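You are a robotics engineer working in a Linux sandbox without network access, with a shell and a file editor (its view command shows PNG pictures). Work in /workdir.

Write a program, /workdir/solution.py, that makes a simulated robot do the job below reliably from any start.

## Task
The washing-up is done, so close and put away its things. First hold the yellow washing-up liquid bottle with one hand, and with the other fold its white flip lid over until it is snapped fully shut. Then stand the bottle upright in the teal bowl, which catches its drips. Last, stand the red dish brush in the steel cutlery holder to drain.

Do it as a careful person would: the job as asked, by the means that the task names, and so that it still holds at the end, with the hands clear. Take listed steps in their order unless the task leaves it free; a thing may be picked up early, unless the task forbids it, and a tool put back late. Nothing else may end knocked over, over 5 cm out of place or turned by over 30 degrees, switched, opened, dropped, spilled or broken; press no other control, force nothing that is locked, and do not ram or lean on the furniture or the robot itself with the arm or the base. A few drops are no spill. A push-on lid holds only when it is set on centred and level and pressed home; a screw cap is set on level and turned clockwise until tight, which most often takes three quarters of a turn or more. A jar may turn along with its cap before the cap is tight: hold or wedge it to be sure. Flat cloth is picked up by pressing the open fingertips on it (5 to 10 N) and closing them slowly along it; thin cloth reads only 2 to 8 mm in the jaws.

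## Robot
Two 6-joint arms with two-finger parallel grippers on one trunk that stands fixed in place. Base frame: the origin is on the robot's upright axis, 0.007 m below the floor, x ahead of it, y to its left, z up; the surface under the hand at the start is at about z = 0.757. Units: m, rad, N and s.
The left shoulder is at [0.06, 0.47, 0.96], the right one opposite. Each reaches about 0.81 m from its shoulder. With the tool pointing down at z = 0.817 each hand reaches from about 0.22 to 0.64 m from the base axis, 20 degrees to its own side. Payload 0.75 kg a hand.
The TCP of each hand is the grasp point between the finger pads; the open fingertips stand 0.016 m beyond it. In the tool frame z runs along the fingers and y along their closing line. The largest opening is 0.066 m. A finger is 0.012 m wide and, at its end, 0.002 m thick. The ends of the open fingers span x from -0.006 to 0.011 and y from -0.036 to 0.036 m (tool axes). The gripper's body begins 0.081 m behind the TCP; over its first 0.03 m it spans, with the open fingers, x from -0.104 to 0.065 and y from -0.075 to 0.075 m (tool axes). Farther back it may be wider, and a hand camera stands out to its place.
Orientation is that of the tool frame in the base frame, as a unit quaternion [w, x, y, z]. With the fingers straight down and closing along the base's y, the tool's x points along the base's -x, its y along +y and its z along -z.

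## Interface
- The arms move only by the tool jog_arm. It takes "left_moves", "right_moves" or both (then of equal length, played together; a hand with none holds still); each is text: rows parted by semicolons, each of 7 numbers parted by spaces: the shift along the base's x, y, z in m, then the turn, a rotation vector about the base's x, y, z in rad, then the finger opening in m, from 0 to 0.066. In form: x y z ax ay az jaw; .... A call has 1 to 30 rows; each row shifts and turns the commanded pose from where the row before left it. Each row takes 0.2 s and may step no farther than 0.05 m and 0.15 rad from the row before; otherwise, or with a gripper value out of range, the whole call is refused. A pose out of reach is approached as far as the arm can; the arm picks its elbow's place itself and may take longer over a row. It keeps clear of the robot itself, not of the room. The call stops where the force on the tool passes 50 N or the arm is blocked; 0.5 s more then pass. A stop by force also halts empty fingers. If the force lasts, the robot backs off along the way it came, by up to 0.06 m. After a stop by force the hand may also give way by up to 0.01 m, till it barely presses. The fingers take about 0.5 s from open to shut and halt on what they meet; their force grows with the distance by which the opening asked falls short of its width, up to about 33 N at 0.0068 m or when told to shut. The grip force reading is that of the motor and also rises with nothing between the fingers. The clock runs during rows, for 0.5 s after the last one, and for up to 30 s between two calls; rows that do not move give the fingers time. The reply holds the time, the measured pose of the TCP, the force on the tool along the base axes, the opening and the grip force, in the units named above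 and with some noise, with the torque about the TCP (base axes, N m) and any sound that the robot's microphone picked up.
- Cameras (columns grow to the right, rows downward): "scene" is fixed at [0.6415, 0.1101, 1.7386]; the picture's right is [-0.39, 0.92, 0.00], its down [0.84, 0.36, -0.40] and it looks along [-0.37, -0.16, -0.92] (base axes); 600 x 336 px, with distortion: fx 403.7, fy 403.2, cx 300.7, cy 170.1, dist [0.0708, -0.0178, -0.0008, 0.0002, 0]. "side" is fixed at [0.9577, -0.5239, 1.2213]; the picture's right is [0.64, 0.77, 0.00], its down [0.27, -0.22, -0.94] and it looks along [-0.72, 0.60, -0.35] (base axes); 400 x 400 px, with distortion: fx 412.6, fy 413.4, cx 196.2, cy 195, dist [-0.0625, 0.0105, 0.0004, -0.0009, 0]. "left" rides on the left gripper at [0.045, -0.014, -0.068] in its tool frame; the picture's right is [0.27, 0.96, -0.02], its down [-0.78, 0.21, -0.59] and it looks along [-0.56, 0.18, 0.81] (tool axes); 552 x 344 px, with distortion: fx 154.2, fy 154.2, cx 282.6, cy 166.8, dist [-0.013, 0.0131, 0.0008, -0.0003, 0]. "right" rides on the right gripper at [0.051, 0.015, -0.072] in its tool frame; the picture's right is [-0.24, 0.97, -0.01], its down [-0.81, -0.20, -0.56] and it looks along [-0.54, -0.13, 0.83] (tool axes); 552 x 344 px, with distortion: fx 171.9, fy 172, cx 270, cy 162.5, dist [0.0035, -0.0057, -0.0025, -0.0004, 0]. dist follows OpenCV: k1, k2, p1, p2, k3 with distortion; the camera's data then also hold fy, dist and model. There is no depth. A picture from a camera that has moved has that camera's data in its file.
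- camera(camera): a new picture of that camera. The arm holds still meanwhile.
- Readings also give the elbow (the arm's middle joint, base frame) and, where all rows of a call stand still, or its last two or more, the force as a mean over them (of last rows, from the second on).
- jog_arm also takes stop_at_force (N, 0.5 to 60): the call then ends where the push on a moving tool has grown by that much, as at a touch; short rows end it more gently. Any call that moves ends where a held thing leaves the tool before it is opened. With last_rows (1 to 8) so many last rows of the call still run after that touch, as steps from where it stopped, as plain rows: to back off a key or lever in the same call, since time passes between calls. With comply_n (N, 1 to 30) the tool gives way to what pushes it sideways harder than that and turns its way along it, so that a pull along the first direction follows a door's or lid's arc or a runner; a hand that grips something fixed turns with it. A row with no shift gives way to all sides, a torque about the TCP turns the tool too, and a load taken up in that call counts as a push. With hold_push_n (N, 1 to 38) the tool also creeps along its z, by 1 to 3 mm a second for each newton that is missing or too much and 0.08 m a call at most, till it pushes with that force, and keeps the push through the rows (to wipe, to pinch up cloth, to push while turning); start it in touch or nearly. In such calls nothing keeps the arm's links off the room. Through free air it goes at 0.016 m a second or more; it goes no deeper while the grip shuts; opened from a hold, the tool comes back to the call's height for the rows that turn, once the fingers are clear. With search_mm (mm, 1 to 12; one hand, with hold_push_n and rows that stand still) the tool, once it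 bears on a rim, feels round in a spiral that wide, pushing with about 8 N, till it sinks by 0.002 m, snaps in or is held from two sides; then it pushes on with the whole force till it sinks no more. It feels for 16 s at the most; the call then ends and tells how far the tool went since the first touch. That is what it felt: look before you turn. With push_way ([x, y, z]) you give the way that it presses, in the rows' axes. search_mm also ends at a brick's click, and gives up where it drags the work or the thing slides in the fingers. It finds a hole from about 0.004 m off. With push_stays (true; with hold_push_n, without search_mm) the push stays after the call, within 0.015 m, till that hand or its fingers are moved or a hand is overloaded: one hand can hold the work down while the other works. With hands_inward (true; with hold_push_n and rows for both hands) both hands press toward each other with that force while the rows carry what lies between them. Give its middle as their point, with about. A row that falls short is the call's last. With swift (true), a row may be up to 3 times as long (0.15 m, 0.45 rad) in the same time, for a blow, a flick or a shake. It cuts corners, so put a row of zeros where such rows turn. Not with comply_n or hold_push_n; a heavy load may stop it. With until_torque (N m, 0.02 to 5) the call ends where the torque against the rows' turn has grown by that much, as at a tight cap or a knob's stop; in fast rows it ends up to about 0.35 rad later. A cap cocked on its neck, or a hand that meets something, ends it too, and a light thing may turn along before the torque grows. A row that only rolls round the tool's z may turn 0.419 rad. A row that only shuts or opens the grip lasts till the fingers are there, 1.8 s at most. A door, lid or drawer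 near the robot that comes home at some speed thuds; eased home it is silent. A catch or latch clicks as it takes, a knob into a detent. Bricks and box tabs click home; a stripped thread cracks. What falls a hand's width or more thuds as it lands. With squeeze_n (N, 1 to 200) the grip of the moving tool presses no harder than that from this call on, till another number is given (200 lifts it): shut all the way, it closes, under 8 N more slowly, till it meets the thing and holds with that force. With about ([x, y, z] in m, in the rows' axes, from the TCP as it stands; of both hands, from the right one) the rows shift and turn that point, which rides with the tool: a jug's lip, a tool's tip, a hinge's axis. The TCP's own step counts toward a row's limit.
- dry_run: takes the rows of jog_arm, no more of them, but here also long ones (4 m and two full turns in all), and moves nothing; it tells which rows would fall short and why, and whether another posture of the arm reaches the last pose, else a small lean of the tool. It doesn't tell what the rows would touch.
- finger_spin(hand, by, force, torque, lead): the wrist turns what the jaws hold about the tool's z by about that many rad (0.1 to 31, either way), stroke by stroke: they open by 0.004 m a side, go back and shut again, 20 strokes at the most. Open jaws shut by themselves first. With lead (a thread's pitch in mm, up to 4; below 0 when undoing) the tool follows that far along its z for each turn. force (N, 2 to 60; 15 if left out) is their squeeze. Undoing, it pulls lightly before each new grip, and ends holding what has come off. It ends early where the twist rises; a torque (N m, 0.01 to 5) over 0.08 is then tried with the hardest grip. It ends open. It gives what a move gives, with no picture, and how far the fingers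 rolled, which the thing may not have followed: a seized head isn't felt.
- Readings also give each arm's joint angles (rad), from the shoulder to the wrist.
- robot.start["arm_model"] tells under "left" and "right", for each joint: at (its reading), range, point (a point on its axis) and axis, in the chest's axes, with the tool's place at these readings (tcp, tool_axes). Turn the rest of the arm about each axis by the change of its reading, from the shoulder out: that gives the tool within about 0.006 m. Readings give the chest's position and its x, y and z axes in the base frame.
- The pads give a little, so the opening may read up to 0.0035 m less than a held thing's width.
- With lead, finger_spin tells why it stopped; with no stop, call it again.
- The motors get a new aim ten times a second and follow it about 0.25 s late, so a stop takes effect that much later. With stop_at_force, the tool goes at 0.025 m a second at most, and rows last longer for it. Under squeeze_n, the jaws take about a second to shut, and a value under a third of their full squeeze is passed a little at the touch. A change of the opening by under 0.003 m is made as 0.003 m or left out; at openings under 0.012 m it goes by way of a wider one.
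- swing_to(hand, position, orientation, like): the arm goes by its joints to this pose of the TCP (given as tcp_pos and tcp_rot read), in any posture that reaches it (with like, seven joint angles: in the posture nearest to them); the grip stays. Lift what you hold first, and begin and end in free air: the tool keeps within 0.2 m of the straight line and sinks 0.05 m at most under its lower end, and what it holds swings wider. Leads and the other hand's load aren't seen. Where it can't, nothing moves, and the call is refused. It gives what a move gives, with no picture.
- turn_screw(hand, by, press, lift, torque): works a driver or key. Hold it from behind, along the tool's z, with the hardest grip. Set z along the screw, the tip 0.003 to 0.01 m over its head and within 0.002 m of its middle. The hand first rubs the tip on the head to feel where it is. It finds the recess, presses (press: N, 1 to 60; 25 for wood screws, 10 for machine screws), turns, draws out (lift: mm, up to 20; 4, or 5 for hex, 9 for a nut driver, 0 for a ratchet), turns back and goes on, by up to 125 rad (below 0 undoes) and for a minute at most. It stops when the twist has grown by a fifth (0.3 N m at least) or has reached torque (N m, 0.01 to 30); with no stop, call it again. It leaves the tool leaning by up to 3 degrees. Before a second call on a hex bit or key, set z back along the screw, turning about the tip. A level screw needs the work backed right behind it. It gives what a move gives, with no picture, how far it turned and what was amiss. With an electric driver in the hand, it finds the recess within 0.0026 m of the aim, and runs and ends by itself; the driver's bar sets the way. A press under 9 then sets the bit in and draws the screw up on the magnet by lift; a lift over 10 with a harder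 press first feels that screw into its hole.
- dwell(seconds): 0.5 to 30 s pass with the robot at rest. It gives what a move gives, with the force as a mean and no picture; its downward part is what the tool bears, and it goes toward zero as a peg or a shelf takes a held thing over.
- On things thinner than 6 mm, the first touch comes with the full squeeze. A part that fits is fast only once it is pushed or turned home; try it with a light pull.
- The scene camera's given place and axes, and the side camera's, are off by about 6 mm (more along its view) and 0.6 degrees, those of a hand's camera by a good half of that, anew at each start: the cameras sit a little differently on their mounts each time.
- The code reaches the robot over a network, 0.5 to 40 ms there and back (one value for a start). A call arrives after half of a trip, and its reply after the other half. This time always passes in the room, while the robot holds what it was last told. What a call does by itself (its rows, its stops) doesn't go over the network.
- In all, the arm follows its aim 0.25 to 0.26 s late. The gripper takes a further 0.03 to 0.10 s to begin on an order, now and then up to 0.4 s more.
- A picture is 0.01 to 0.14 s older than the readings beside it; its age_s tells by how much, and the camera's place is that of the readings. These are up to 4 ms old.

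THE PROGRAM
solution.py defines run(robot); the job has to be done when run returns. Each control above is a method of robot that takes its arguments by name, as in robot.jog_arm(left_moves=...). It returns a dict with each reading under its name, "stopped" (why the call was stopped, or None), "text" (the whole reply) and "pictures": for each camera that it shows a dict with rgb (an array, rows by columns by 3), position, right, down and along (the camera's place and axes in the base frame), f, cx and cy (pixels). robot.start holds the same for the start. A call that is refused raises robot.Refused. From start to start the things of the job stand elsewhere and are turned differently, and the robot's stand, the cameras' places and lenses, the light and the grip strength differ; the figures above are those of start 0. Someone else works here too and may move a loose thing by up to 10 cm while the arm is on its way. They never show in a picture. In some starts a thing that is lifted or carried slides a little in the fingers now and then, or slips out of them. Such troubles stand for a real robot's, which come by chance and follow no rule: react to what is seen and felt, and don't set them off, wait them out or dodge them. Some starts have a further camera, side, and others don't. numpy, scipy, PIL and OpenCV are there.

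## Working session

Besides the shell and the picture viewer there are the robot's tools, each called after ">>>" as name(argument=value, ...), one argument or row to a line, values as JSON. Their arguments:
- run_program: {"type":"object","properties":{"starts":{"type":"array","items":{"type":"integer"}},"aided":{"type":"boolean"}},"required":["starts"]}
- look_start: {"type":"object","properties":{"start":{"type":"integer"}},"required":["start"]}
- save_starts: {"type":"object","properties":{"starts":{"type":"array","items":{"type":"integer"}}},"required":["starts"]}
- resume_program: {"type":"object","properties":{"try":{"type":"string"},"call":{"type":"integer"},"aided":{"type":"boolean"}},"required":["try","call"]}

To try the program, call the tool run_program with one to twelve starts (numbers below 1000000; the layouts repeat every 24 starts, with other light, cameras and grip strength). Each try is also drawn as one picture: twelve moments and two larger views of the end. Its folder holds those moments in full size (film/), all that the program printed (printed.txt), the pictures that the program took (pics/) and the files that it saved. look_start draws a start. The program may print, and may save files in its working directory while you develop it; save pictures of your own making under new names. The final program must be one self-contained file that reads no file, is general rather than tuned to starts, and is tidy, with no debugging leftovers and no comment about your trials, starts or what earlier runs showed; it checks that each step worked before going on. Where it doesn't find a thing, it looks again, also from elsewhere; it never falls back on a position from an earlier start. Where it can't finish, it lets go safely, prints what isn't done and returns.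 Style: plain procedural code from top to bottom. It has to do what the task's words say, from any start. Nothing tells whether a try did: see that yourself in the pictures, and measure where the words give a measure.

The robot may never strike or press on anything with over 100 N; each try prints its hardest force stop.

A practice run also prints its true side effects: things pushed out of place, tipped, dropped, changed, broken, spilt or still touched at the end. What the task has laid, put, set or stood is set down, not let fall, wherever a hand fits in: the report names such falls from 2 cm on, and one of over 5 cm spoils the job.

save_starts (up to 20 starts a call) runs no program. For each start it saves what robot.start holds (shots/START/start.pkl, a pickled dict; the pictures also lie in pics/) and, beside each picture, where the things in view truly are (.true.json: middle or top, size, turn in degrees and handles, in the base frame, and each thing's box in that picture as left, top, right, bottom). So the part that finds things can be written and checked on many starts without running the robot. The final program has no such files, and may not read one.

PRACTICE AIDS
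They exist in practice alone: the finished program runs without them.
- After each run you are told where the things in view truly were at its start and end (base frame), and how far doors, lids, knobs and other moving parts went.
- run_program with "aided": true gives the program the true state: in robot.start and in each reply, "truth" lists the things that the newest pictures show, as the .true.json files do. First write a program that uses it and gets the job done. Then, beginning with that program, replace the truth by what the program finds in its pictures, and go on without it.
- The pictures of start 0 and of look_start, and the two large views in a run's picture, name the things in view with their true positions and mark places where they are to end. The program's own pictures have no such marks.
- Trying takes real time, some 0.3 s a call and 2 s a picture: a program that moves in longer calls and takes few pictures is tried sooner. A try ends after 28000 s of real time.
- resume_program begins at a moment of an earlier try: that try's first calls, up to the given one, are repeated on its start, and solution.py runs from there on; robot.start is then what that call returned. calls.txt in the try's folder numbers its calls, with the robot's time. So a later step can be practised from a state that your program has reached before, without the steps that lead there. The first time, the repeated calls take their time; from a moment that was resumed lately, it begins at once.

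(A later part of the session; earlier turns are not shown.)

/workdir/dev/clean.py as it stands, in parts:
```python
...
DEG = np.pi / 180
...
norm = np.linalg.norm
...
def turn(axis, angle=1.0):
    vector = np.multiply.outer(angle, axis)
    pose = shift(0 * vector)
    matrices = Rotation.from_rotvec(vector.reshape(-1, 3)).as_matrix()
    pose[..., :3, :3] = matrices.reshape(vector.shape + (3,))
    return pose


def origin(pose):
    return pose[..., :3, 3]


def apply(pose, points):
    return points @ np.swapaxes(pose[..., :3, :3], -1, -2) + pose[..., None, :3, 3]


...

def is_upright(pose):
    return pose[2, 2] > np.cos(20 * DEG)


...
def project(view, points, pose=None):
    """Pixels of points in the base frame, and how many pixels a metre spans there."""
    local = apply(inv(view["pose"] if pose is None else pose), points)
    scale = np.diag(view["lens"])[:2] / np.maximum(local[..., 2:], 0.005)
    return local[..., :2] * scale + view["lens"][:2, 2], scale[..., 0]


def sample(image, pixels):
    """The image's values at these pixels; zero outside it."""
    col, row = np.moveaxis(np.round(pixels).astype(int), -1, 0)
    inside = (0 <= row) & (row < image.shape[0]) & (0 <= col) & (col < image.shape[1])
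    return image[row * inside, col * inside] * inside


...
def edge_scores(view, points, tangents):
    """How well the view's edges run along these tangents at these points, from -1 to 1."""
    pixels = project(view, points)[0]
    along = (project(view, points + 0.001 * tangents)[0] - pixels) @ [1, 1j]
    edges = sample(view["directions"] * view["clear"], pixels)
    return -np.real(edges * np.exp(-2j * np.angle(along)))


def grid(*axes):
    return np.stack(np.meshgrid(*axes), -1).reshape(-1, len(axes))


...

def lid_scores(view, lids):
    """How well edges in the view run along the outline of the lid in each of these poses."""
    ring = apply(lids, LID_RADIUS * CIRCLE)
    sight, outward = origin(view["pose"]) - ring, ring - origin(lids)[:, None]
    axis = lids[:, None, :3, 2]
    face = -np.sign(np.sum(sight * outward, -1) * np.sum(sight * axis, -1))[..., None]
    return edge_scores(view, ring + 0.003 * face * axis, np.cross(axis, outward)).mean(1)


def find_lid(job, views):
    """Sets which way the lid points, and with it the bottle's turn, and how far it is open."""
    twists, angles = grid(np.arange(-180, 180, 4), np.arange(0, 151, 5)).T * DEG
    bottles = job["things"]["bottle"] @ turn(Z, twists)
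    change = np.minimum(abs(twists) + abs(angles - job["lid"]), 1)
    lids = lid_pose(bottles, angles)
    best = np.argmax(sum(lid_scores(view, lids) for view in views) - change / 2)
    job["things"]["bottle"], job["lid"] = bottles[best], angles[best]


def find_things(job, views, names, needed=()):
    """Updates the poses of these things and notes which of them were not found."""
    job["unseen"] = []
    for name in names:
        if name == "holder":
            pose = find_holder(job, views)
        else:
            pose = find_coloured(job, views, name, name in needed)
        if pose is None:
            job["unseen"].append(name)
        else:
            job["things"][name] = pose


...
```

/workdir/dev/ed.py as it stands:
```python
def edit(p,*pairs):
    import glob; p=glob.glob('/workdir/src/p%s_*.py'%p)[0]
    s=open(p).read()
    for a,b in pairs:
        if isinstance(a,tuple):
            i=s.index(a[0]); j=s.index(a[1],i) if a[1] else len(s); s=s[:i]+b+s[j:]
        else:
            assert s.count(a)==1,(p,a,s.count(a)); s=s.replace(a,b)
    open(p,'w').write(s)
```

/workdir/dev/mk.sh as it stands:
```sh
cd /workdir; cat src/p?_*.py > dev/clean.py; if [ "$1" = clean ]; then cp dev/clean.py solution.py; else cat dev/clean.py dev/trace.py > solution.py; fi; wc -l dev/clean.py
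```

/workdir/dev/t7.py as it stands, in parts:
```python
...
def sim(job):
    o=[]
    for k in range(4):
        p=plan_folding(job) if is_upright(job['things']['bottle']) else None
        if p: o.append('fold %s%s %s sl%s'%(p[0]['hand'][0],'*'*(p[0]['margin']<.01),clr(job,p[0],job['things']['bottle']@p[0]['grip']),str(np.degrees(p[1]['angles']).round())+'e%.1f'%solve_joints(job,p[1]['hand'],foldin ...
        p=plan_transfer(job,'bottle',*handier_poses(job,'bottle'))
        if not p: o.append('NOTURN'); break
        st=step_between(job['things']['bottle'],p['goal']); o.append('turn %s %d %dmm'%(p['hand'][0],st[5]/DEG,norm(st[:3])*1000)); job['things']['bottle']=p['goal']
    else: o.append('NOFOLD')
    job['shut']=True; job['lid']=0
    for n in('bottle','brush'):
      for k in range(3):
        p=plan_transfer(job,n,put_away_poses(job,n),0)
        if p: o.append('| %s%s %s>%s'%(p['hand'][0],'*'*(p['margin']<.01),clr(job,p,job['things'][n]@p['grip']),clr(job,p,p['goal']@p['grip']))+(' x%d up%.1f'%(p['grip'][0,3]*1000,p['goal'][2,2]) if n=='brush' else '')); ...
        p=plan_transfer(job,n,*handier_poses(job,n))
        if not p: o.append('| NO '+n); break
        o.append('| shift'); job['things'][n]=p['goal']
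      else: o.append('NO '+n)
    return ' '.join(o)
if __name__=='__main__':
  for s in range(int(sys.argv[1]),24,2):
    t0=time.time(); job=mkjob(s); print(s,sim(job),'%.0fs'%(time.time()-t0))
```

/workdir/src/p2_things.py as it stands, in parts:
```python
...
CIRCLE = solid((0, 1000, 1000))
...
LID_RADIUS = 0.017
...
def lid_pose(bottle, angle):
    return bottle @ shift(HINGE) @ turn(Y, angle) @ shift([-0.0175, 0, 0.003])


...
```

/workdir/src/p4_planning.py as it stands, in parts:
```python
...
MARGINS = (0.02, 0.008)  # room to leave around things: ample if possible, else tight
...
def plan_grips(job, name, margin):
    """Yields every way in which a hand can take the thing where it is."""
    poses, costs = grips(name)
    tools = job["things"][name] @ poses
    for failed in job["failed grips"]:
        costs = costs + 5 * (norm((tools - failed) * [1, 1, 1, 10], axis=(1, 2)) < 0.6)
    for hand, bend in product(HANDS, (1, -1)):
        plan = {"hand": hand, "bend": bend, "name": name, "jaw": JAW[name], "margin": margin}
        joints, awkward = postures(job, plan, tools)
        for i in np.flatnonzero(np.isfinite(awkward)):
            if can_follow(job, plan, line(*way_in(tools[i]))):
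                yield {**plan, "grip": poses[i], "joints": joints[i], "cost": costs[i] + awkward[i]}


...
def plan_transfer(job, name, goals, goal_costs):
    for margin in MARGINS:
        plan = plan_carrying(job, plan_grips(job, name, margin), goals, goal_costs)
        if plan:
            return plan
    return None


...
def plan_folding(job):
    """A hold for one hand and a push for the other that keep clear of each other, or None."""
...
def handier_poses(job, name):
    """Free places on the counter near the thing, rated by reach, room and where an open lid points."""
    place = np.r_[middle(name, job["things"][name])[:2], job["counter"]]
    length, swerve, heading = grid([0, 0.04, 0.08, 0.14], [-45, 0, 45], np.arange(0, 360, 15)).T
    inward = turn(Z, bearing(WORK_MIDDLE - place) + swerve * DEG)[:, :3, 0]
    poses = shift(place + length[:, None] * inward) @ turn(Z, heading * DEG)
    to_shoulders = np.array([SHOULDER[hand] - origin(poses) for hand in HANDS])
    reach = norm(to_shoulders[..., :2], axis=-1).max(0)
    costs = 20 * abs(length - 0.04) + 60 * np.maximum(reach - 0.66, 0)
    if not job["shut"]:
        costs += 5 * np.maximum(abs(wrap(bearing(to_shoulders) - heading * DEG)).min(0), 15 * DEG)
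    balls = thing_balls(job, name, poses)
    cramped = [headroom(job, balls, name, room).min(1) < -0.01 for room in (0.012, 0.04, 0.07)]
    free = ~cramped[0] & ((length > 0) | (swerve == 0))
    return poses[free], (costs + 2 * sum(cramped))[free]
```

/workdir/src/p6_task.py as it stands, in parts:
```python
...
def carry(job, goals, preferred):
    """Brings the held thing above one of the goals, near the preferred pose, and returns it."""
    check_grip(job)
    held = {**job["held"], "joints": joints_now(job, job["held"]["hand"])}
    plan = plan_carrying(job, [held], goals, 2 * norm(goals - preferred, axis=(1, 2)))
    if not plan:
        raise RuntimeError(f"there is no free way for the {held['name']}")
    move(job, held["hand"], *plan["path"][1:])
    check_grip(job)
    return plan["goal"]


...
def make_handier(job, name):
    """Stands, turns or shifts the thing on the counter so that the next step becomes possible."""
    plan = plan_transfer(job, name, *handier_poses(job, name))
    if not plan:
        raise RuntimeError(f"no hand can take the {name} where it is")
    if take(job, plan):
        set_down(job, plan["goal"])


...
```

```bash
cd /workdir/dev; rm /tmp/lids?.pkl; python - <<'E'
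from ed import edit
edit(3,(("def lid_scores","def find_things"),'''def lid_scores(view, lids):
    """How well the view shows a round white lid in each of these poses."""
    ring = apply(lids, LID_RADIUS * CIRCLE)
    sight, outward = origin(view["pose"]) - ring, ring - origin(lids)[:, None]
    axis = lids[:, None, :3, 2]
    face = -np.sign(np.sum(sight * outward, -1) * np.sum(sight * axis, -1))[..., None]
    edges = edge_scores(view, ring + 0.003 * face * axis, np.cross(axis, outward))
    in_sight = sample(view["clear"], project(view, ring)[0])
    white = sample((view["white"] - 0.5) * view["clear"], project(view, ring - 0.4 * outward)[0])
    return np.mean(edges - 0.25 * in_sight + 0.4 * white, 1)


def find_lid(job, views):
    """Sets which way the lid points, and with it the bottle's turn, and how far it is open."""
    twists, angles = grid(np.arange(-180, 180, 4), np.arange(0, 151, 5)).T * DEG
    bottles = job["things"]["bottle"] @ turn(Z, twists)
    lids = lid_pose(bottles, angles)
    scores = sum(lid_scores(view, lids) for view in views)
    cap = max(scores[angles == 0].max(), 0)  # the bare cap looks much like a shut lid
    scores -= cap * np.interp(angles / DEG, [30, 70], [0.5, 0])
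    change = np.minimum(abs(twists) + abs(angles - job["lid"]), 1)
    best = np.argmax(scores - change / 2)
    job["things"]["bottle"], job["lid"] = bottles[best], angles[best]


'''))
edit(1,('''def is_upright(pose):''','''def unlikeness(poses, other):
    """How much poses differ from another: 1 for a shift of 0.1 m or a turn of about 40 degrees."""
    return norm((poses - other) * [1, 1, 1, 10], axis=(-2, -1))


def is_upright(pose):'''))
edit(4,("(norm((tools - failed) * [1, 1, 1, 10], axis=(1, 2)) < 0.6)","(unlikeness(tools, failed) < 0.6)"),
('''    for margin in MARGINS:
        pairs''','''    for margin in MARGINS if any(pushes.values()) else ():
        pairs'''),
("grid([0, 0.04, 0.08, 0.14], [-45, 0, 45], np.arange(0, 360, 15)).T","grid([0, 0.04, 0.08, 0.13, 0.19], range(-60, 61, 30),\n                                   range(0, 360, 15)).T"))
edit(6,("2 * norm(goals - preferred, axis=(1, 2))","3 * unlikeness(goals, preferred)"),
('''    plan = plan_transfer(job, name, *handier_poses(job, name))
''','''    poses, costs = handier_poses(job, name)
    for i in [] if job["shut"] else np.argsort(costs)[:60]:
        if plan_folding({**job, "things": {**job["things"], name: poses[i]}}):
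            costs[i] -= 10
    plan = plan_transfer(job, name, poses, costs)
'''))
s=open('t7.py').read()
s=s.replace("""        p=plan_transfer(job,'bottle',*handier_poses(job,'bottle'))
""","""        poses,costs=handier_poses(job,'bottle'); nf=0
        for i in np.argsort(costs)[:60]:
            if plan_folding({**job,'things':{**job['things'],'bottle':poses[i]}}): costs[i]-=10; nf+=1
        p=plan_transfer(job,'bottle',poses,costs); o.append('nf%d'%nf)
""").replace("for s in range(int(sys.argv[1]),24,2):","for s in (range(int(sys.argv[1]),24,2) if len(sys.argv)==2 else map(int,sys.argv[1:])):")
open('t7.py','w').write(s)
E
sh mk.sh; (python t7.py 0 6 23 > o1 &  python t7.py 19 21 > o2; wait); sort -n o1 o2
```

```text
1270 dev/clean.py
0 nf60 turn r -80 39mm fold l -18/9e1.3 sl[ 0. 48.]e1.5 | l -18/9e1.3>12/9e1.8 | r 84/75e2.2>-36/4e1.8 x-19 up-0.2 18s
6 nf33 turn r 60 80mm fold l -45/10e1.2 sl[ 0. 38.]e2.1 | r -5/10e2.0>12/10e1.6 | r 85/89e1.9>-19/5e2.2 x-47 up0.1 16s
19 nf60 turn l 99 40mm fold r 17/9e1.3 sl[ 0. 48.]e1.4 | l 0/9e1.5>3/9e2.2 | r 101/90e2.1>-7/5e1.8 x-47 up0.1 19s
21 nf60 turn r -94 39mm fold l -9/9e1.4 sl[ 0. 48.]e1.6 | l -17/18e1.5>-8/18e2.4 | r -120/68e1.5>-21/24e1.9 x-55 up0.1 18s
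23 nf51 turn r 68 130mm fold r 0/9e1.8 sl[ 0. 38.]e1.3 | l -15/9e1.2>11/9e1.8 | r 174/74e2.1>-10/1e1.8 x-47 up0.1 19s
```

```bash
cd /workdir/dev; python - <<'E'
from ed import edit
edit(6,('''        if plan_folding({**job, "things": {**job["things"], name: poses[i]}}):
            costs[i] -= 10
''','''        folding = plan_folding({**job, "things": {**job["things"], name: poses[i]}})
        if folding:
            costs[i] += sum(plan["cost"] for plan in folding) - 15
'''))
E
sh mk.sh; ls ../runs/013_start22 ../runs/013_start22/film; cat common.py
```

```text
1271 dev/clean.py
../runs/013_start22:
calls.txt
film
film.png
looks.pkl
pics
printed.txt
solution.py
trace.txt

../runs/013_start22/film:
00_0s.png
01_32s.png
02_61s.png
03_84s.png
04_118s.png
05_156s.png
06_215s.png
07_256s.png
08_301s.png
09_334s.png
10_362s.png
11_392s.png
import json,pickle,glob,numpy as np,cv2
def truth(s):
    T={}
    for f in sorted(glob.glob(f'/workdir/shots/{s}/pics/*.true.json')):
        for t in json.load(open(f))['things']:
            T[t['name']]=t
    return T
def start(s): return pickle.load(open(f'/workdir/shots/{s}/start.pkl','rb'))
def proj(p,P):
    P=np.atleast_2d(np.array(P,float))-p['position']
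    x=P@p['right']/(P@p['along']); y=P@p['down']/(P@p['along'])
    k1,k2,p1,p2,k3=p.get('dist',np.zeros(5)); r2=x*x+y*y
    g=1+k1*r2+k2*r2**2+k3*r2**3
    xd=x*g+2*p1*x*y+p2*(r2+2*x*x); yd=y*g+p1*(r2+2*y*y)+2*p2*x*y
    return np.c_[xd*p['f']+p['cx'],yd*p.get('fy',p['f'])+p['cy']]
def crop(p,P,half,out=300):
    u,v=proj(p,P)[0]
    d=np.linalg.norm(np.array(P)-p['position']); h=half*p['f']/d; s=out/(2*h)
    M=np.array([[s,0,out/2-s*u],[0,s,out/2-s*v]])
    return cv2.warpAffine(p['rgb'][:,:,::-1].copy(),M,(out,out),flags=cv2.INTER_CUBIC)
def sheet(files,out,cols=3,size=(600,380)):
    ims=[]
    for f in files:
        im=cv2.imread(f) if isinstance(f,str) else f
        s=min(size[0]/im.shape[1],size[1]/im.shape[0]); im=cv2.resize(im,None,fx=s,fy=s,interpolation=cv2.INTER_CUBIC if s>1 else cv2.INTER_AREA)[:size[1],:size[0]]
        c=np.zeros((size[1],size[0],3),np.uint8); c[:im.shape[0],:im.shape[1]]=im
        if isinstance(f,str): cv2.putText(c,f.split('/')[-1][:-4],(5,18),0,0.55,(0,255,255),2)
        ims.append(c)
    while len(ims)%cols: ims.append(np.zeros_like(ims[0]))
    cv2.imwrite(out,np.vstack([np.hstack(ims[i:i+cols]) for i in range(0,len(ims),cols)]))
```

View /workdir/runs/013_start14/film.png

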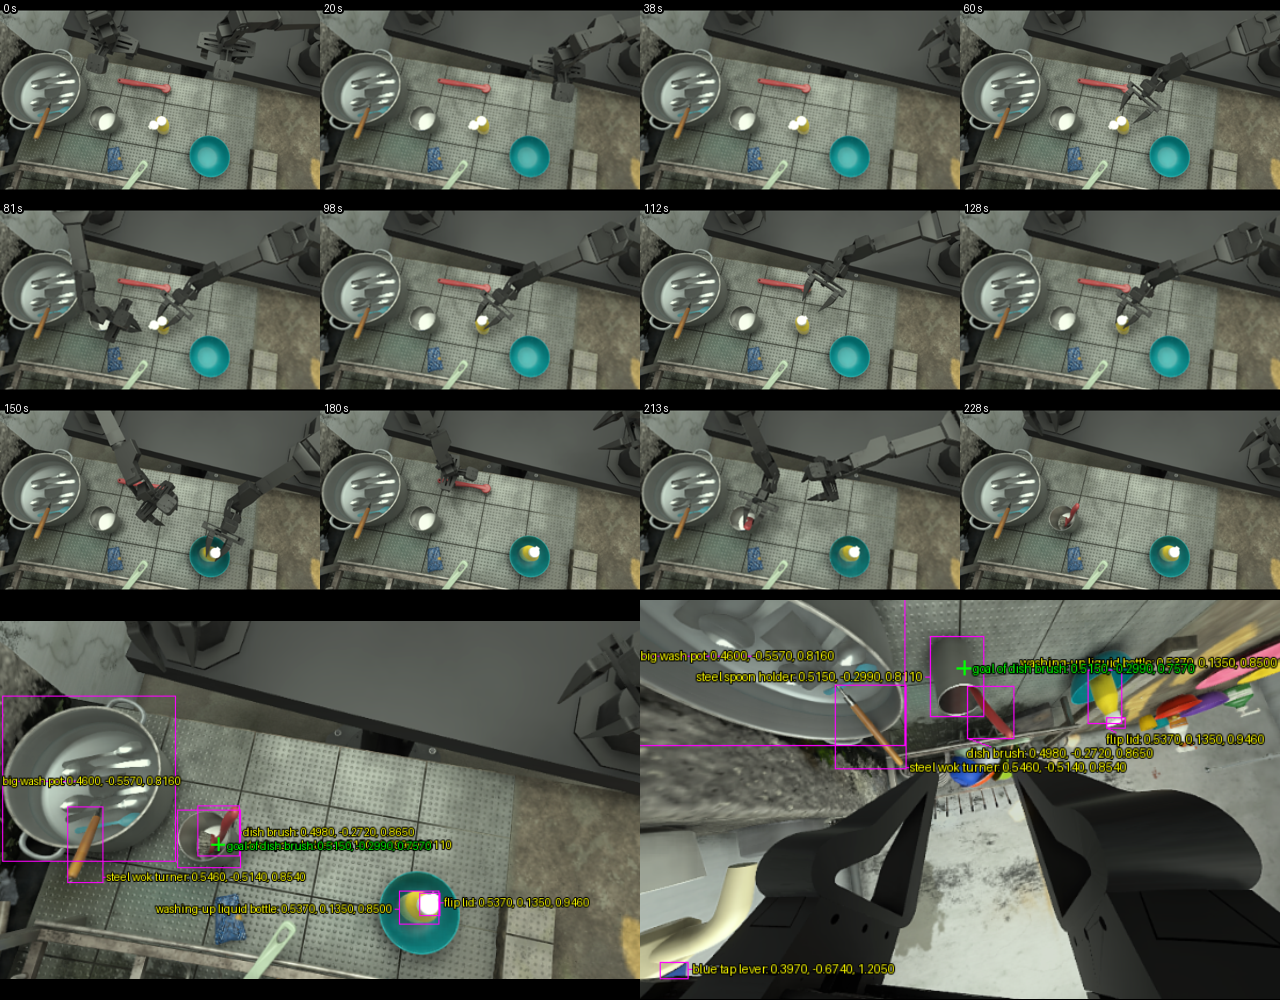

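>>> run_program(
  starts=[22,30,47,24,34,35,26,33,36,37],
  aided=true,
)

```text
start 22: the program ran to its end; ended at 687 s after 580 calls; force stops 0; side effects: none; picture: runs/014_start22/film.png
truly, at the start (base frame, m): washing-up liquid bottle middle [0.414, -0.142, 0.833], turned 116.0 degrees; flip lid middle [0.4, -0.112, 0.931], turned to 150.0 degrees (shut 0.0, open 150.0); bowl top [0.385, 0.214, 0.75], turned 20.0 degrees; dish brush middle [0.294, -0.204, 0.762], turned 95.0 degrees; spoon holder top [0.436, -0.266, 0.747], turned 2.0 degrees; teal bowl middle [0.385, 0.214, 0.78], turned 20.0 degrees; steel spoon holder middle [0.436, -0.266, 0.8], turned 2.0 degrees; steel wok turner middle [0.456, -0.464, 0.844], turned -146.0 degrees; big wash pot middle [0.377, -0.519, 0.806], turned -92.0 degrees
truly, at the end (base frame, m): washing-up liquid bottle middle [0.372, 0.211, 0.841]; flip lid middle [0.378, 0.21, 0.936], turned to 0.0 degrees (shut 0.0, open 150.0); dish brush middle [0.215, -0.183, 0.762], turned 99.0 degrees; spoon holder top [0.436, -0.266, 0.747], turned 2.0 degrees; teal bowl middle [0.385, 0.214, 0.78], turned 20.0 degrees; steel spoon holder middle [0.436, -0.266, 0.8], turned 2.0 degrees; steel wok turner middle [0.456, -0.464, 0.844], turned -146.0 degrees; big wash pot middle [0.377, -0.519, 0.806], turned -92.0 degrees
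truly, parts that move: flip lid turns from 0 (shut) to 150 (open) degrees: 150 at the start, 0 to 150 on the way, 0 at the end; blue tap lever turns from 0 (shut) to 90 (open) degrees: 0 at the start, 0 to 0 on the way, 0 at the end
Trouble: no hand can take the brush where it is
Trouble: no hand can take the brush where it is
Trouble: no hand can take the brush where it is
Trouble: no hand can take the brush where it is
Trouble: no hand can take the brush where it is
Trouble: no hand can take the brush where it is
Trouble: no hand can take the brush where it is
Trouble: no hand can take the brush where it is
Trouble: no hand can take the brush where it is
Trouble: no hand can take the brush where it is
Trouble: no hand can take the brush where it is
Trouble: no hand can take the brush where it is
Trouble: no hand can take the brush where it is
Not done: stand the brush in the holder

start 30: the program ran to its end; ended at 346 s after 240 calls; force stops 0; side effects: none; picture: runs/014_start30/film.png
truly, at the start (base frame, m): washing-up liquid bottle middle [0.493, -0.17, 0.837], turned 150.0 degrees; flip lid middle [0.464, -0.153, 0.936], turned to 150.0 degrees (shut 0.0, open 150.0); bowl top [0.418, -0.008, 0.754], turned 90.0 degrees; dish brush middle [0.29, -0.092, 0.767], turned 85.0 degrees; spoon holder top [0.416, -0.333, 0.751], turned 41.0 degrees; teal bowl middle [0.418, -0.008, 0.785], turned 90.0 degrees; steel spoon holder middle [0.416, -0.333, 0.805], turned 41.0 degrees; flask cup middle [0.596, -0.458, 0.979], turned 33.0 degrees; vacuum flask middle [0.596, -0.458, 0.874], turned 33.0 degrees; blue tap lever middle [0.334, -0.7, 1.199], turned to 0.0 degrees (shut 0.0, open 90.0); big wash pot middle [0.375, -0.556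, 0.81], turned -143.0 degrees; steel wok turner middle [0.467, -0.583, 0.848], turned 163.0 degrees
truly, at the end (base frame, m): washing-up liquid bottle middle [0.423, -0.009, 0.844]; flip lid middle [0.423, -0.008, 0.94], turned to 0.0 degrees (shut 0.0, open 150.0); dish brush middle [0.432, -0.295, 0.872], turned -119.0 degrees; spoon holder top [0.416, -0.332, 0.751], turned 41.0 degrees; steel spoon holder middle [0.416, -0.332, 0.805], turned 41.0 degrees; big wash pot middle [0.375, -0.556, 0.81], turned -143.0 degrees; steel wok turner middle [0.467, -0.583, 0.848], turned 163.0 degrees; flask cup middle [0.596, -0.458, 0.979], turned 33.0 degrees; blue tap lever middle [0.334, -0.7, 1.199], turned to 0.0 degrees (shut 0.0, open 90.0); vacuum flask middle [0.596, -0.458, 0.874], turned 33.0 degrees
truly, parts that move: flip lid turns from 0 (shut) to 150 (open) degrees: 150 at the start, -0 to 150 on the way, 0 at the end; blue tap lever turns from 0 (shut) to 90 (open) degrees: 0 at the start, 0 to 0 on the way, 0 at the end
Trouble: there is no free way for the bottle
Done: shut the lid; stand the bottle in the bowl; stand the brush in the holder

start 47: the program ran to its end; ended at 310 s after 209 calls; force stops 0; side effects: none; picture: runs/014_start47/film.png
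truly, at the start (base frame, m): washing-up liquid bottle middle [0.385, -0.212, 0.849], turned 37.0 degrees; flip lid middle [0.411, -0.192, 0.949], turned to 143.9 degrees (shut 0.0, open 150.0); bowl top [0.453, 0.13, 0.766], turned -82.0 degrees; dish brush middle [0.272, -0.176, 0.779], turned 84.0 degrees; spoon holder top [0.518, -0.241, 0.763], turned -83.0 degrees; teal bowl middle [0.453, 0.13, 0.796], turned -82.0 degrees; blue tap lever middle [0.338, -0.66, 1.211], turned to 0.0 degrees (shut 0.0, open 90.0); soap dispenser pump middle [0.653, 0.2, 0.917], slid to -0.0 (shut 0.0, open 0.013)
truly, at the end (base frame, m): washing-up liquid bottle middle [0.453, 0.133, 0.856]; flip lid middle [0.453, 0.133, 0.951], turned to 0.0 degrees (shut 0.0, open 150.0); dish brush middle [0.502, -0.213, 0.871], turned -70.0 degrees; spoon holder top [0.518, -0.242, 0.763], turned -83.0 degrees; blue tap lever middle [0.338, -0.66, 1.211], turned to 0.0 degrees (shut 0.0, open 90.0); big wash pot middle [0.405, -0.541, 0.822], turned -142.0 degrees; steel wok turner middle [0.497, -0.567, 0.86], turned 163.0 degrees; steel spoon holder middle [0.518, -0.242, 0.816], turned -83.0 degrees; teal bowl middle [0.453, 0.13, 0.796], turned -82.0 degrees
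truly, parts that move: flip lid turns from 0 (shut) to 150 (open) degrees: 143.9 at the start, 0 to 143.9 on the way, 0 at the end; blue tap lever turns from 0 (shut) to 90 (open) degrees: 0 at the start, 0 to 0 on the way, 0 at the end; soap dispenser pump slides from 0 (shut) to 13 (open) mm: -0 at the start, -0 to -0 on the way, -0 at the end
Done: shut the lid; stand the bottle in the bowl; stand the brush in the holder

start 24: the program ran to its end; ended at 359 s after 249 calls; force stops 0; side effects: none; picture: runs/014_start24/film.png
truly, at the start (base frame, m): washing-up liquid bottle middle [0.406, -0.101, 0.847], turned -9.0 degrees; flip lid middle [0.439, -0.106, 0.947], turned to 144.8 degrees (shut 0.0, open 150.0); bowl top [0.485, 0.163, 0.764], turned 56.0 degrees; dish brush middle [0.284, -0.151, 0.777], turned 84.0 degrees; spoon holder top [0.433, -0.244, 0.761], turned 35.0 degrees; steel spoon holder middle [0.433, -0.244, 0.815], turned 35.0 degrees; teal bowl middle [0.485, 0.163, 0.795], turned 56.0 degrees; flask cup middle [0.578, -0.399, 0.989], turned -92.0 degrees; vacuum flask middle [0.578, -0.399, 0.884], turned -92.0 degrees; big wash pot middle [0.383, -0.488, 0.82], turned -135.0 degrees; steel wok turner middle [0.479, -0.503, 0.858], turned 170.0 degrees
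truly, at the end (base frame, m): washing-up liquid bottle middle [0.488, 0.17, 0.854]; flip lid middle [0.488, 0.171, 0.95], turned to 0.0 degrees (shut 0.0, open 150.0); dish brush middle [0.406, -0.225, 0.869], turned -39.0 degrees; spoon holder top [0.433, -0.244, 0.761], turned 35.0 degrees; big wash pot middle [0.383, -0.488, 0.82], turned -135.0 degrees; steel spoon holder middle [0.433, -0.244, 0.815], turned 35.0 degrees; steel wok turner middle [0.479, -0.503, 0.858], turned 170.0 degrees; flask cup middle [0.578, -0.399, 0.989], turned -92.0 degrees; vacuum flask middle [0.578, -0.399, 0.884], turned -92.0 degrees; teal bowl middle [0.485, 0.163, 0.795], turned 56.0 degrees
truly, parts that move: flip lid turns from 0 (shut) to 150 (open) degrees: 144.8 at the start, -0 to 149.3 on the way, 0 at the end; soap dispenser pump slides from 0 (shut) to 13 (open) mm: -0 at the start, -0 to -0 on the way, -0 at the end; blue tap lever turns from 0 (shut) to 90 (open) degrees: 0 at the start, 0 to 0 on the way, 0 at the end
Done: shut the lid; stand the bottle in the bowl; stand the brush in the holder

start 34: the program ran to its end; ended at 460 s after 353 calls; force stops 1, the hardest at 50 N; side effects: none; picture: runs/014_start34/film.png
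truly, at the start (base frame, m): washing-up liquid bottle middle [0.453, -0.105, 0.842], turned 75.0 degrees; flip lid middle [0.461, -0.072, 0.941], turned to 150.0 degrees (shut 0.0, open 150.0); bowl top [0.474, 0.14, 0.759], turned -86.0 degrees; dish brush middle [0.231, -0.103, 0.772], turned -83.0 degrees; spoon holder top [0.429, -0.212, 0.756], turned 22.0 degrees; steel spoon holder middle [0.429, -0.212, 0.81], turned 22.0 degrees; teal bowl middle [0.474, 0.14, 0.79], turned -86.0 degrees
truly, at the end (base frame, m): washing-up liquid bottle middle [0.46, 0.146, 0.85]; flip lid middle [0.46, 0.145, 0.945], turned to 0.0 degrees (shut 0.0, open 150.0); dish brush middle [0.457, -0.192, 0.871], turned -147.0 degrees; spoon holder top [0.429, -0.212, 0.756], turned 22.0 degrees; steel spoon holder middle [0.429, -0.212, 0.81], turned 22.0 degrees; teal bowl middle [0.474, 0.14, 0.79], turned -86.0 degrees; big wash pot middle [0.417, -0.545, 0.816], turned -104.0 degrees; steel wok turner middle [0.506, -0.508, 0.853], turned -158.0 degrees
truly, parts that move: flip lid turns from 0 (shut) to 150 (open) degrees: 150 at the start, 0 to 150 on the way, 0 at the end; blue tap lever turns from 0 (shut) to 90 (open) degrees: 0 at the start, 0 to 0 on the way, 0 at the end
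Trouble: the lid is not where it was
Trouble: the arm stopped: stopped in row 8 (left hand): the force on the tool passed its limit at 50 N (the readings are from after the stop) (hand on the other arm); the commanded pose is now the measured one
Trouble: there is no free way for the brush
Done: shut the lid; stand the bottle in the bowl; stand the brush in the holder

start 35: the program ran to its end; ended at 264 s after 190 calls; force stops 0; side effects: none; picture: runs/014_start35/film.png
truly, at the start (base frame, m): washing-up liquid bottle middle [0.447, 0.063, 0.838], turned 42.0 degrees; flip lid middle [0.471, 0.084, 0.939], turned to 139.9 degrees (shut 0.0, open 150.0); bowl top [0.332, 0.255, 0.755], turned 99.0 degrees; dish brush middle [0.383, -0.105, 0.768], turned -178.0 degrees; spoon holder top [0.418, -0.207, 0.752], turned 116.0 degrees; teal bowl middle [0.332, 0.255, 0.785], turned 99.0 degrees; steel spoon holder middle [0.418, -0.207, 0.806], turned 116.0 degrees; soap dispenser pump middle [0.587, -0.35, 0.906], slid to -0.0 (shut 0.0, open 0.013)
truly, at the end (base frame, m): washing-up liquid bottle middle [0.333, 0.256, 0.845]; flip lid middle [0.333, 0.256, 0.94], turned to 0.0 degrees (shut 0.0, open 150.0); bowl top [0.332, 0.255, 0.755], turned 99.0 degrees; dish brush middle [0.437, -0.172, 0.873], turned -124.0 degrees; teal bowl middle [0.332, 0.255, 0.785], turned 99.0 degrees; steel spoon holder middle [0.418, -0.207, 0.806], turned 115.0 degrees; soap dispenser pump middle [0.587, -0.35, 0.906], slid to -0.0 (shut 0.0, open 0.013); blue tap lever middle [0.412, -0.66, 1.2], turned to 0.0 degrees (shut 0.0, open 90.0); big wash pot middle [0.458, -0.531, 0.811], turned -122.0 degrees; steel wok turner middle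 [0.554, -0.524, 0.849], turned -177.0 degrees; soap dispenser middle [0.597, -0.351, 0.817], turned -4.0 degrees
truly, parts that move: flip lid turns from 0 (shut) to 150 (open) degrees: 139.9 at the start, -0 to 139.9 on the way, 0 at the end; soap dispenser pump slides from 0 (shut) to 13 (open) mm: -0 at the start, -0 to -0 on the way, -0 at the end; blue tap lever turns from 0 (shut) to 90 (open) degrees: 0 at the start, 0 to 0 on the way, 0 at the end
Done: shut the lid; stand the bottle in the bowl; stand the brush in the holder

start 26: the program ran to its end; ended at 301 s after 227 calls; force stops 0; side effects: none; picture: runs/014_start26/film.png
truly, at the start (base frame, m): washing-up liquid bottle middle [0.423, -0.001, 0.849], turned -159.0 degrees; flip lid middle [0.391, -0.013, 0.947], turned to 150.0 degrees (shut 0.0, open 150.0); bowl top [0.413, 0.154, 0.766], turned -8.0 degrees; dish brush middle [0.245, -0.019, 0.778], turned -90.0 degrees; spoon holder top [0.418, -0.176, 0.763], turned -32.0 degrees; steel spoon holder middle [0.418, -0.176, 0.816], turned -32.0 degrees; teal bowl middle [0.413, 0.154, 0.796], turned -8.0 degrees; steel wok turner middle [0.466, -0.471, 0.859], turned -152.0 degrees; tumbler middle [0.6, -0.326, 0.805], turned 14.0 degrees; big wash pot middle [0.381, -0.517, 0.822], turned -98.0 degrees
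truly, at the end (base frame, m): washing-up liquid bottle middle [0.41, 0.151, 0.856]; flip lid middle [0.41, 0.152, 0.951], turned to 0.0 degrees (shut 0.0, open 150.0); bowl top [0.412, 0.154, 0.766], turned -9.0 degrees; dish brush middle [0.434, -0.143, 0.883], turned -133.0 degrees; steel spoon holder middle [0.418, -0.176, 0.816], turned -32.0 degrees; steel wok turner middle [0.466, -0.471, 0.859], turned -152.0 degrees; big wash pot middle [0.381, -0.517, 0.822], turned -98.0 degrees; blue tap lever middle [0.338, -0.644, 1.211], turned to 0.0 degrees (shut 0.0, open 90.0); teal bowl middle [0.412, 0.154, 0.796], turned -9.0 degrees
truly, parts that move: flip lid turns from 0 (shut) to 150 (open) degrees: 150 at the start, -0 to 150 on the way, 0 at the end; blue tap lever turns from 0 (shut) to 90 (open) degrees: 0 at the start, 0 to 0 on the way, 0 at the end
Trouble: the arm stopped: stopped in row 6 (left hand): the held thing left the tool; the commanded pose is now the measured one
Done: shut the lid; stand the bottle in the bowl; stand the brush in the holder

start 33: the program ran to its end; ended at 254 s after 184 calls; force stops 0; side effects: none; picture: runs/014_start33/film.png
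truly, at the start (base frame, m): washing-up liquid bottle middle [0.486, 0.078, 0.84], turned -82.0 degrees; flip lid middle [0.491, 0.044, 0.939], turned to 150.0 degrees (shut 0.0, open 150.0); bowl top [0.495, 0.263, 0.757], turned 71.0 degrees; dish brush middle [0.319, -0.076, 0.77], turned 38.0 degrees; spoon holder top [0.508, -0.15, 0.754], turned -62.0 degrees; teal bowl middle [0.495, 0.263, 0.787], turned 71.0 degrees; steel spoon holder middle [0.508, -0.15, 0.808], turned -62.0 degrees
truly, at the end (base frame, m): washing-up liquid bottle middle [0.496, 0.263, 0.847]; flip lid middle [0.496, 0.264, 0.942], turned to 0.0 degrees (shut 0.0, open 150.0); bowl top [0.495, 0.263, 0.757], turned 71.0 degrees; dish brush middle [0.484, -0.165, 0.862], turned 29.0 degrees; spoon holder top [0.511, -0.147, 0.754], turned -62.0 degrees; big wash pot middle [0.428, -0.495, 0.813], turned -121.0 degrees; steel wok turner middle [0.524, -0.485, 0.851], turned -175.0 degrees; teal bowl middle [0.495, 0.263, 0.787], turned 71.0 degrees; soap dispenser pump middle [0.633, -0.324, 0.908], slid to -0.0 (shut 0.0, open 0.013); steel spoon holder middle [0.511, -0.147, 0.808], turned -62.0 degrees
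truly, parts that move: flip lid turns from 0 (shut) to 150 (open) degrees: 150 at the start, 0 to 150 on the way, 0 at the end; blue tap lever turns from 0 (shut) to 90 (open) degrees: 0 at the start, 0 to 0 on the way, 0 at the end; soap dispenser pump slides from 0 (shut) to 13 (open) mm: -0 at the start, -0 to -0 on the way, -0 at the end
Done: shut the lid; stand the bottle in the bowl; stand the brush in the holder

start 36: the program ran to its end; ended at 229 s after 166 calls; force stops 0; side effects: none; picture: runs/014_start36/film.png
truly, at the start (base frame, m): washing-up liquid bottle middle [0.49, 0.015, 0.837], turned -156.0 degrees; flip lid middle [0.46, 0.002, 0.938], turned to 140.6 degrees (shut 0.0, open 150.0); bowl top [0.673, 0.133, 0.754], turned -159.0 degrees; dish brush middle [0.37, -0.12, 0.767], turned -93.0 degrees; spoon holder top [0.548, -0.178, 0.751], turned 44.0 degrees; steel spoon holder middle [0.548, -0.178, 0.805], turned 44.0 degrees
truly, at the end (base frame, m): washing-up liquid bottle middle [0.672, 0.132, 0.844]; flip lid middle [0.673, 0.132, 0.939], turned to 0.0 degrees (shut 0.0, open 150.0); dish brush middle [0.514, -0.182, 0.86], turned -8.0 degrees; spoon holder top [0.547, -0.178, 0.751], turned 45.0 degrees; big wash pot middle [0.527, -0.481, 0.81], turned -149.0 degrees; steel spoon holder middle [0.547, -0.178, 0.805], turned 45.0 degrees; steel wok turner middle [0.617, -0.518, 0.848], turned 157.0 degrees
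truly, parts that move: flip lid turns from 0 (shut) to 150 (open) degrees: 140.6 at the start, -0 to 140.6 on the way, 0 at the end; blue tap lever turns from 0 (shut) to 90 (open) degrees: 0 at the start, 0 to 0 on the way, 0 at the end
Done: shut the lid; stand the bottle in the bowl; stand the brush in the holder

start 37: the program ran to its end; ended at 221 s after 158 calls; force stops 0; side effects: none; picture: runs/014_start37/film.png
truly, at the start (base frame, m): washing-up liquid bottle middle [0.394, 0.147, 0.841], turned 168.0 degrees; flip lid middle [0.361, 0.154, 0.94], turned to 150.0 degrees (shut 0.0, open 150.0); bowl top [0.346, 0.301, 0.758], turned 117.0 degrees; dish brush middle [0.266, -0.073, 0.771], turned 99.0 degrees; spoon holder top [0.431, -0.094, 0.755], turned -164.0 degrees; steel spoon holder middle [0.431, -0.094, 0.809], turned -164.0 degrees; flask cup middle [0.441, 0.544, 0.983], turned 56.0 degrees; teal bowl middle [0.346, 0.301, 0.789], turned 117.0 degrees; vacuum flask middle [0.441, 0.544, 0.878], turned 56.0 degrees
truly, at the end (base frame, m): washing-up liquid bottle middle [0.345, 0.301, 0.848]; flip lid middle [0.346, 0.3, 0.944], turned to 0.0 degrees (shut 0.0, open 150.0); bowl top [0.346, 0.301, 0.758], turned 117.0 degrees; dish brush middle [0.42, -0.125, 0.863], turned 78.0 degrees; spoon holder top [0.431, -0.094, 0.755], turned -164.0 degrees; teal bowl middle [0.346, 0.301, 0.789], turned 117.0 degrees; blue tap lever middle [0.363, -0.611, 1.203], turned to 0.0 degrees (shut 0.0, open 90.0); flask cup middle [0.441, 0.544, 0.983], turned 56.0 degrees; steel wok turner middle [0.522, -0.359, 0.852], turned -123.0 degrees; big wash pot middle [0.471, -0.441, 0.814], turned -68.0 degrees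; steel spoon holder middle [0.431, -0.094, 0.809], turned -164.0 degrees; vacuum flask middle [0.441, 0.544, 0.878], turned 56.0 degrees
truly, parts that move: flip lid turns from 0 (shut) to 150 (open) degrees: 150 at the start, 0 to 150 on the way, 0 at the end; blue tap lever turns from 0 (shut) to 90 (open) degrees: 0 at the start, 0 to 0 on the way, 0 at the end
Done: shut the lid; stand the bottle in the bowl; stand the brush in the holder
```

```bash
cd /workdir; f() { sed -E 's/ play.*//; s/ bow[e[][^ ]* q[-0-9.]*//; s/ hol[e[][^ ]* q[-0-9.]*//; s/ q \[.*//' | cut -c1-160; }; echo == 22; grep -A9 -m1 'PLAN brush' runs/014_start22/trace.txt | f; echo == 30; grep -vE 'swing|jaw' runs/014_start30/trace.txt | head -16 | f; echo == 34; grep -B14 -A5 -m1 '!! command' runs/014_start34/trace.txt | f; grep -vE 'swing' runs/014_start34/trace.txt | grep -A18 -m1 'PLAN brush' | f
```

```text
== 22
PLAN brush right b1 m0.008 c1.3 q[ 0.8  0.4  2.2 -0.   0.5 -0.9] [467,-235,863]y-116
  swing 170.1 l [135,243,1083] dq0.6
  jaw r 0.045 0.0445 0.1
  swing 172.9 r [292,-254,899] dq0.9
LOOK 11 174.0 bote[-3,-1,-2]y119 t0 q0.89 brue[-3,-2,0]y95 t0 q0.96 lid 5 (0 y115) 1.1s
  move 179.9 r 2 [296,-253,802] e [-1,-1,1] r0.6 F [1,2,6] o 0.0445
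  move 180.8 r 1 [296,-253,802] e [0,1,0] r0.4 F [-6,-7,4] o 0.0445
LOOK 12 181.8 bote[-3,-1,-2]y118 t0 q0.95 brue[-3,-2,0]y99 t0 q0.82 lid 5 (0 y115) 1.3s
  move 187.6 r 2 [294,-251,1052] e [1,4,-2] r0.6 F [1,1,-7] o 0.0445
  swing 189.1 r [124,-344,1035] dq0.8
== 30
CAL 0.7464 [('bottle', 0.95), ('bowl', 0.95), ('brush', 0.94)]
LOOK 0 38.8 bote[-2,1,-1]y149 t0 q0.95 brue[-2,-2,-1]y85 t0 q0.94 lid 150 (150 y150) 5.7s
FOLD None
FOLD None
FOLD ['left b-1 m0.02 c2.9 q[-1.2  1.1  1.1 -0.9 -0.8  0.7]', 'right b1 m0.02 c-0.5 ang[ 0. 48.]']
FOLD ['left b-1 m0.02 c2.2 q[-1.2  1.   1.1 -1.1 -0.6  0.9]', 'right b1 m0.02 c-0.3 ang[12. 48.]']
FOLD None
FOLD None
FOLD ['left b-1 m0.02 c2.1 q[-1.2  1.   1.1 -1.1 -0.6  0.9]', 'right b1 m0.02 c-0.6 ang[ 0. 48.]']
FOLD None
FOLD ['left b-1 m0.02 c5.6 q[-1.   1.   0.9  1.4 -0.3 -1.3]', 'right b1 m0.02 c-0.7 ang[-12.  48.]']
FOLD None
FOLD ['left b-1 m0.02 c5.2 q[-1.1  1.   0.9 -1.4 -0.3  1.3]', 'right b1 m0.02 c-0.4 ang[12. 48.]']
FOLD None
FOLD ['left b-1 m0.02 c3.1 q[-1.   0.9  1.1  0.9 -0.3 -0.8]', 'right b1 m0.02 c-0.5 ang[12. 48.]']
FOLD None
== 34
  move 174.7 l 1 [448,-101,949] e [5,1,13] r1.9 F [8,16,31] o 0.0
  * 175.4 jog_arm {'left hand out of reach, approached as far as the arm can': 'row 1 (row 1: the arm would meet the other arm; short by 0.013 m and 0.035 rad)'
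  move 175.4 l 1 [448,-101,949] e [5,1,13] r1.9 F [9,15,31] o 0.0
  * 176.2 jog_arm {'left hand out of reach, approached as far as the arm can': 'row 1 (row 1: the arm would meet the other arm; short by 0.014 m and 0.035 rad)'
  move 176.2 l 1 [448,-101,949] e [5,1,13] r1.9 F [8,15,31] o 0.0
  * 176.9 jog_arm {'left hand out of reach, approached as far as the arm can': 'row 1 (row 1: the arm would meet the other arm; short by 0.015 m and 0.035 rad)'
  move 176.9 l 1 [448,-101,949] e [5,1,13] r1.9 F [8,15,31] o 0.0
  * 177.6 jog_arm {'left hand out of reach, approached as far as the arm can': 'row 1 (row 1: the arm would meet the other arm; short by 0.014 m and 0.035 rad)'
  move 177.6 l 1 [448,-101,949] e [5,1,13] r1.9 F [8,15,31] o 0.0
  * 178.3 jog_arm {'left hand out of reach, approached as far as the arm can': 'row 1 (row 1: the arm would meet the other arm; short by 0.014 m and 0.035 rad)'
  move 178.3 l 1 [448,-101,949] e [5,1,13] r1.9 F [8,15,31] o 0.0
  * 179.0 jog_arm {'left hand out of reach, approached as far as the arm can': 'row 1 (row 1: the arm would meet the other arm; short by 0.036 m and 0.035 rad)'
  move 179.0 l 1 [448,-101,1052] e [5,1,-90] r1.9 F [6,18,30] o 0.0
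  * 181.3 jog_arm {'heard': 'click', 'stopped in row 8 (left hand)': 'the force on the tool passed its limit at 50 N (the readings are from after the stop) (han
  !! command the arm stopped: stopped in row 8 (left hand): the force on the tool passed its limit at 50 N (the readings are from after the stop) (hand on the o
  move 183.4 l 2 [373,15,1038] e [0,-9,-15] r0.8 F [-2,1,-10] o 0.0
  swing 185.4 l [206,276,1077] dq0.8
  move 187.3 r 7 [450,-101,920] e [-2,0,-11] r1.7 F [-8,-15,3] o 0.0259
  move 188.2 r 1 [450,-101,911] e [0,0,-1] r0.2 F [-6,-13,0] o 0.0259
  move 189.1 r 2 [450,-101,901] e [0,1,3] r0.3 F [-6,-15,4] o 0.0257
PLAN brush right b1 m0.008 c4.7 q[ 1.   0.8  1.5  0.4  1.2 -0.9] [470,-216,871]y-164
  jaw r 0.045 0.0451 0.0
LOOK 19 373.6 bote[-5,-1,-3]y106 t0 q0.91 brue[-6,0,-2]y-82 t0 q0.90 lid 10 (0 y109) 1.1s
  move 379.5 r 2 [246,-77,815] e [0,0,3] r0.2 F [5,4,6] o 0.0451
  move 380.3 r 1 [246,-77,815] e [0,-1,-2] r0.2 F [-10,-13,4] o 0.0451
LOOK 20 381.3 bote[-5,-1,-3]y107 t0 q0.90 brue[-6,0,-2]y-82 t0 q0.96 lid 10 (0 y109) 1.1s
  move 385.0 r 1 [226,-79,780] e [1,-1,1] r0.3 F [3,4,6] o 0.0451
  jaw r 0.0 0.0211 22.4
  move 400.9 r 61 [456,-192,1074] e [1,0,0] r0.2 F [-9,-15,-2] o 0.019
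LOOK 21 403.9 bote[-5,-1,-3]y109 t0 q1.00 brue[-3,-1,-1]y-149 t93 q0.99 lid 10 (0 y109) 1.1s
  move 416.2 r 1 [455,-191,892] e [-1,-4,4] r0.4 F [-8,-13,8] o 0.019
  jaw r 0.027 0.0269 0.1
  jaw r 0.045 0.0449 0.0
  move 421.1 r 2 [393,-165,1006] e [0,2,-8] r0.7 F [0,-1,-8] o 0.0449
  jaw l 0.066 0.0658 0.0
  jaw r 0.066 0.066 0.0
LOOK 22 460.3 bote[-6,-1,-3]y111 t0 q0.91 brue[-6,-1,1]y-147 t108 q0.98 lid 10 (0 y109) 9.4s
```

```bash
cd /workdir; f() { sed -E 's/ play.*//; s/ bow[e[][^ ]* q[-0-9.]*//; s/ hol[e[][^ ]* q[-0-9.]*//; s/ bru[e[][^ ]* t[0-9]* q[-0-9.]*//; s/ q \[.*//; s/out of reach, approached as far as the arm can//' | cut -c1-170; }; grep -E 'LOOK|FOLD' runs/014_start34/trace.txt | head -10 | f;  grep -A17 'LOOK 7 ' runs/014_start34/trace.txt | tail -17 | f; echo == 30; grep -vE 'swing|FOLD' runs/014_start30/trace.txt | sed -n 3,18p | f; cd dev; python rv.py 014_start34:3:bottle 014_start34:7:bottle
```

```text
LOOK 0 38.4 bote[-6,0,-2]y74 t0 q0.87 lid 150 (150 y74) 5.2s
FOLD ['right b-1 m0.02 c0.0 q[ 1.1  0.6  2.   1.  -1.1 -0.6]', 'left b1 m0.02 c2.1 ang[35. 38.]']
LOOK 1 53.8 bote[-6,0,-2]y75 t0 q1.00 lid 150 (150 y74) 1.4s
LOOK 2 61.0 bote[-6,0,-2]y76 t0 q0.99 lid 150 (150 y74) 1.3s
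LOOK 3 72.2 bote[-4,2,-7]y-101 t1 q0.94 lid 20 (150 y80) 1.3s
LOOK 4 125.5 bote[-6,0,-3]y78 t0 q0.92 lid 150 (150 y81) 5.1s
FOLD ['right b-1 m0.02 c0.0 q[ 1.1  0.6  1.8  1.3 -1.2 -0.7]', 'left b1 m0.02 c1.8 ang[24. 38.]']
LOOK 5 136.9 bote[-6,0,-3]y80 t0 q1.00 lid 150 (150 y81) 1.3s
LOOK 6 144.0 bote[-6,0,-3]y82 t0 q0.98 lid 150 (150 y81) 1.2s
LOOK 7 157.1 bote[-5,0,-4]y92 t0 q0.94 lid 130 (150 y84) 1.1s
  move 162.8 l 1 [442,-5,936] e [1,2,1] r0.3 F [4,-1,4] o 0.0
  move 163.6 l 1 [442,-5,936] e [-1,0,-1] r0.5 F [-12,11,2] o 0.0
  move 164.5 l 1 [444,-35,936] e [-1,-1,0] r0.3 F [-14,14,0] o 0.0
  move 165.4 l 1 [445,-47,950] e [0,1,-1] r0.4 F [-14,16,0] o 0.0
  move 166.3 l 1 [445,-57,961] e [-1,0,-1] r0.3 F [-15,17,-2] o 0.0
  move 167.5 l 1 [446,-70,968] e [0,-1,-1] r0.5 F [-10,13,0] o 0.0
  move 168.2 l 1 [447,-84,967] e [1,1,1] r0.4 F [-16,19,-2] o 0.0
  move 169.1 l 1 [447,-96,962] e [5,2,6] r0.7 F [-15,24,0] o 0.0
  move 169.9 l 1 [448,-101,959] e [6,4,10] r1.4 F [-12,26,6] o 0.0
  move 171.4 l 1 [448,-101,949] e [7,1,18] r3.2 F [11,3,21] o 0.0
  move 172.8 l 1 [448,-101,949] e [7,3,16] r2.1 F [-9,30,20] o 0.0
  move 173.8 l 1 [448,-101,949] e [6,1,14] r2.2 F [8,11,30] o 0.0
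  * 174.7 jog_arm {'left hand ': 'row 2 (row 2: the arm would meet the other arm; short by 0.004 m and 0.017 rad)'}
  move 174.7 l 1 [448,-101,949] e [5,1,13] r1.9 F [8,16,31] o 0.0
  * 175.4 jog_arm {'left hand ': 'row 1 (row 1: the arm would meet the other arm; short by 0.013 m and 0.035 rad)'}
  move 175.4 l 1 [448,-101,949] e [5,1,13] r1.9 F [9,15,31] o 0.0
  * 176.2 jog_arm {'left hand ': 'row 1 (row 1: the arm would meet the other arm; short by 0.014 m and 0.035 rad)'}
== 30
CAL 0.7464 [('bottle', 0.95), ('bowl', 0.95), ('brush', 0.94)]
LOOK 0 38.8 bote[-2,1,-1]y149 t0 q0.95 lid 150 (150 y150) 5.7s
PLAN bottle right b-1 m0.02 c0.3 q[ 1.   0.7  1.6  1.6 -1.4 -0.9] [362,-153,746]y-149
  jaw r 0.066 0.0659 0.1
LOOK 1 74.8 bote[-2,2,-1]y155 t0 q0.93 lid 150 (150 y150) 1.3s
  move 80.9 r 2 [458,-152,906] e [-1,-1,0] r0.5 F [-8,-13,6] o 0.0659
LOOK 2 82.0 bote[-1,2,-1]y150 t0 q0.98 lid 150 (150 y150) 1.2s
  move 85.8 r 1 [494,-169,899] e [0,-2,0] r0.3 F [-10,-11,7] o 0.0659
  jaw r 0.0 0.0351 8.9
  move 93.8 r 20 [364,-151,913] e [0,-2,-2] r1.6 F [4,11,-18] o 0.0343
  move 94.9 r 1 [364,-151,907] e [-1,2,4] r0.8 F [-3,-5,6] o 0.0343
  move 95.7 r 1 [364,-151,907] e [0,0,-1] r0.1 F [-4,-8,7] o 0.0343
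  move 96.8 r 2 [364,-151,897] e [1,0,1] r0.5 F [-6,-6,3] o 0.0343
  jaw r 0.042 0.0424 0.2
  jaw r 0.066 0.0659 0.0
  move 101.8 r 2 [308,-189,998] e [-1,2,2] r0.3 F [1,0,-13] o 0.0659
014_start34:3:bottle [0.43 0.18 0.26] [0.   0.   0.05]
014_start34:7:bottle [0.45 0.24 0.26] [0.   0.02 0.05]
```

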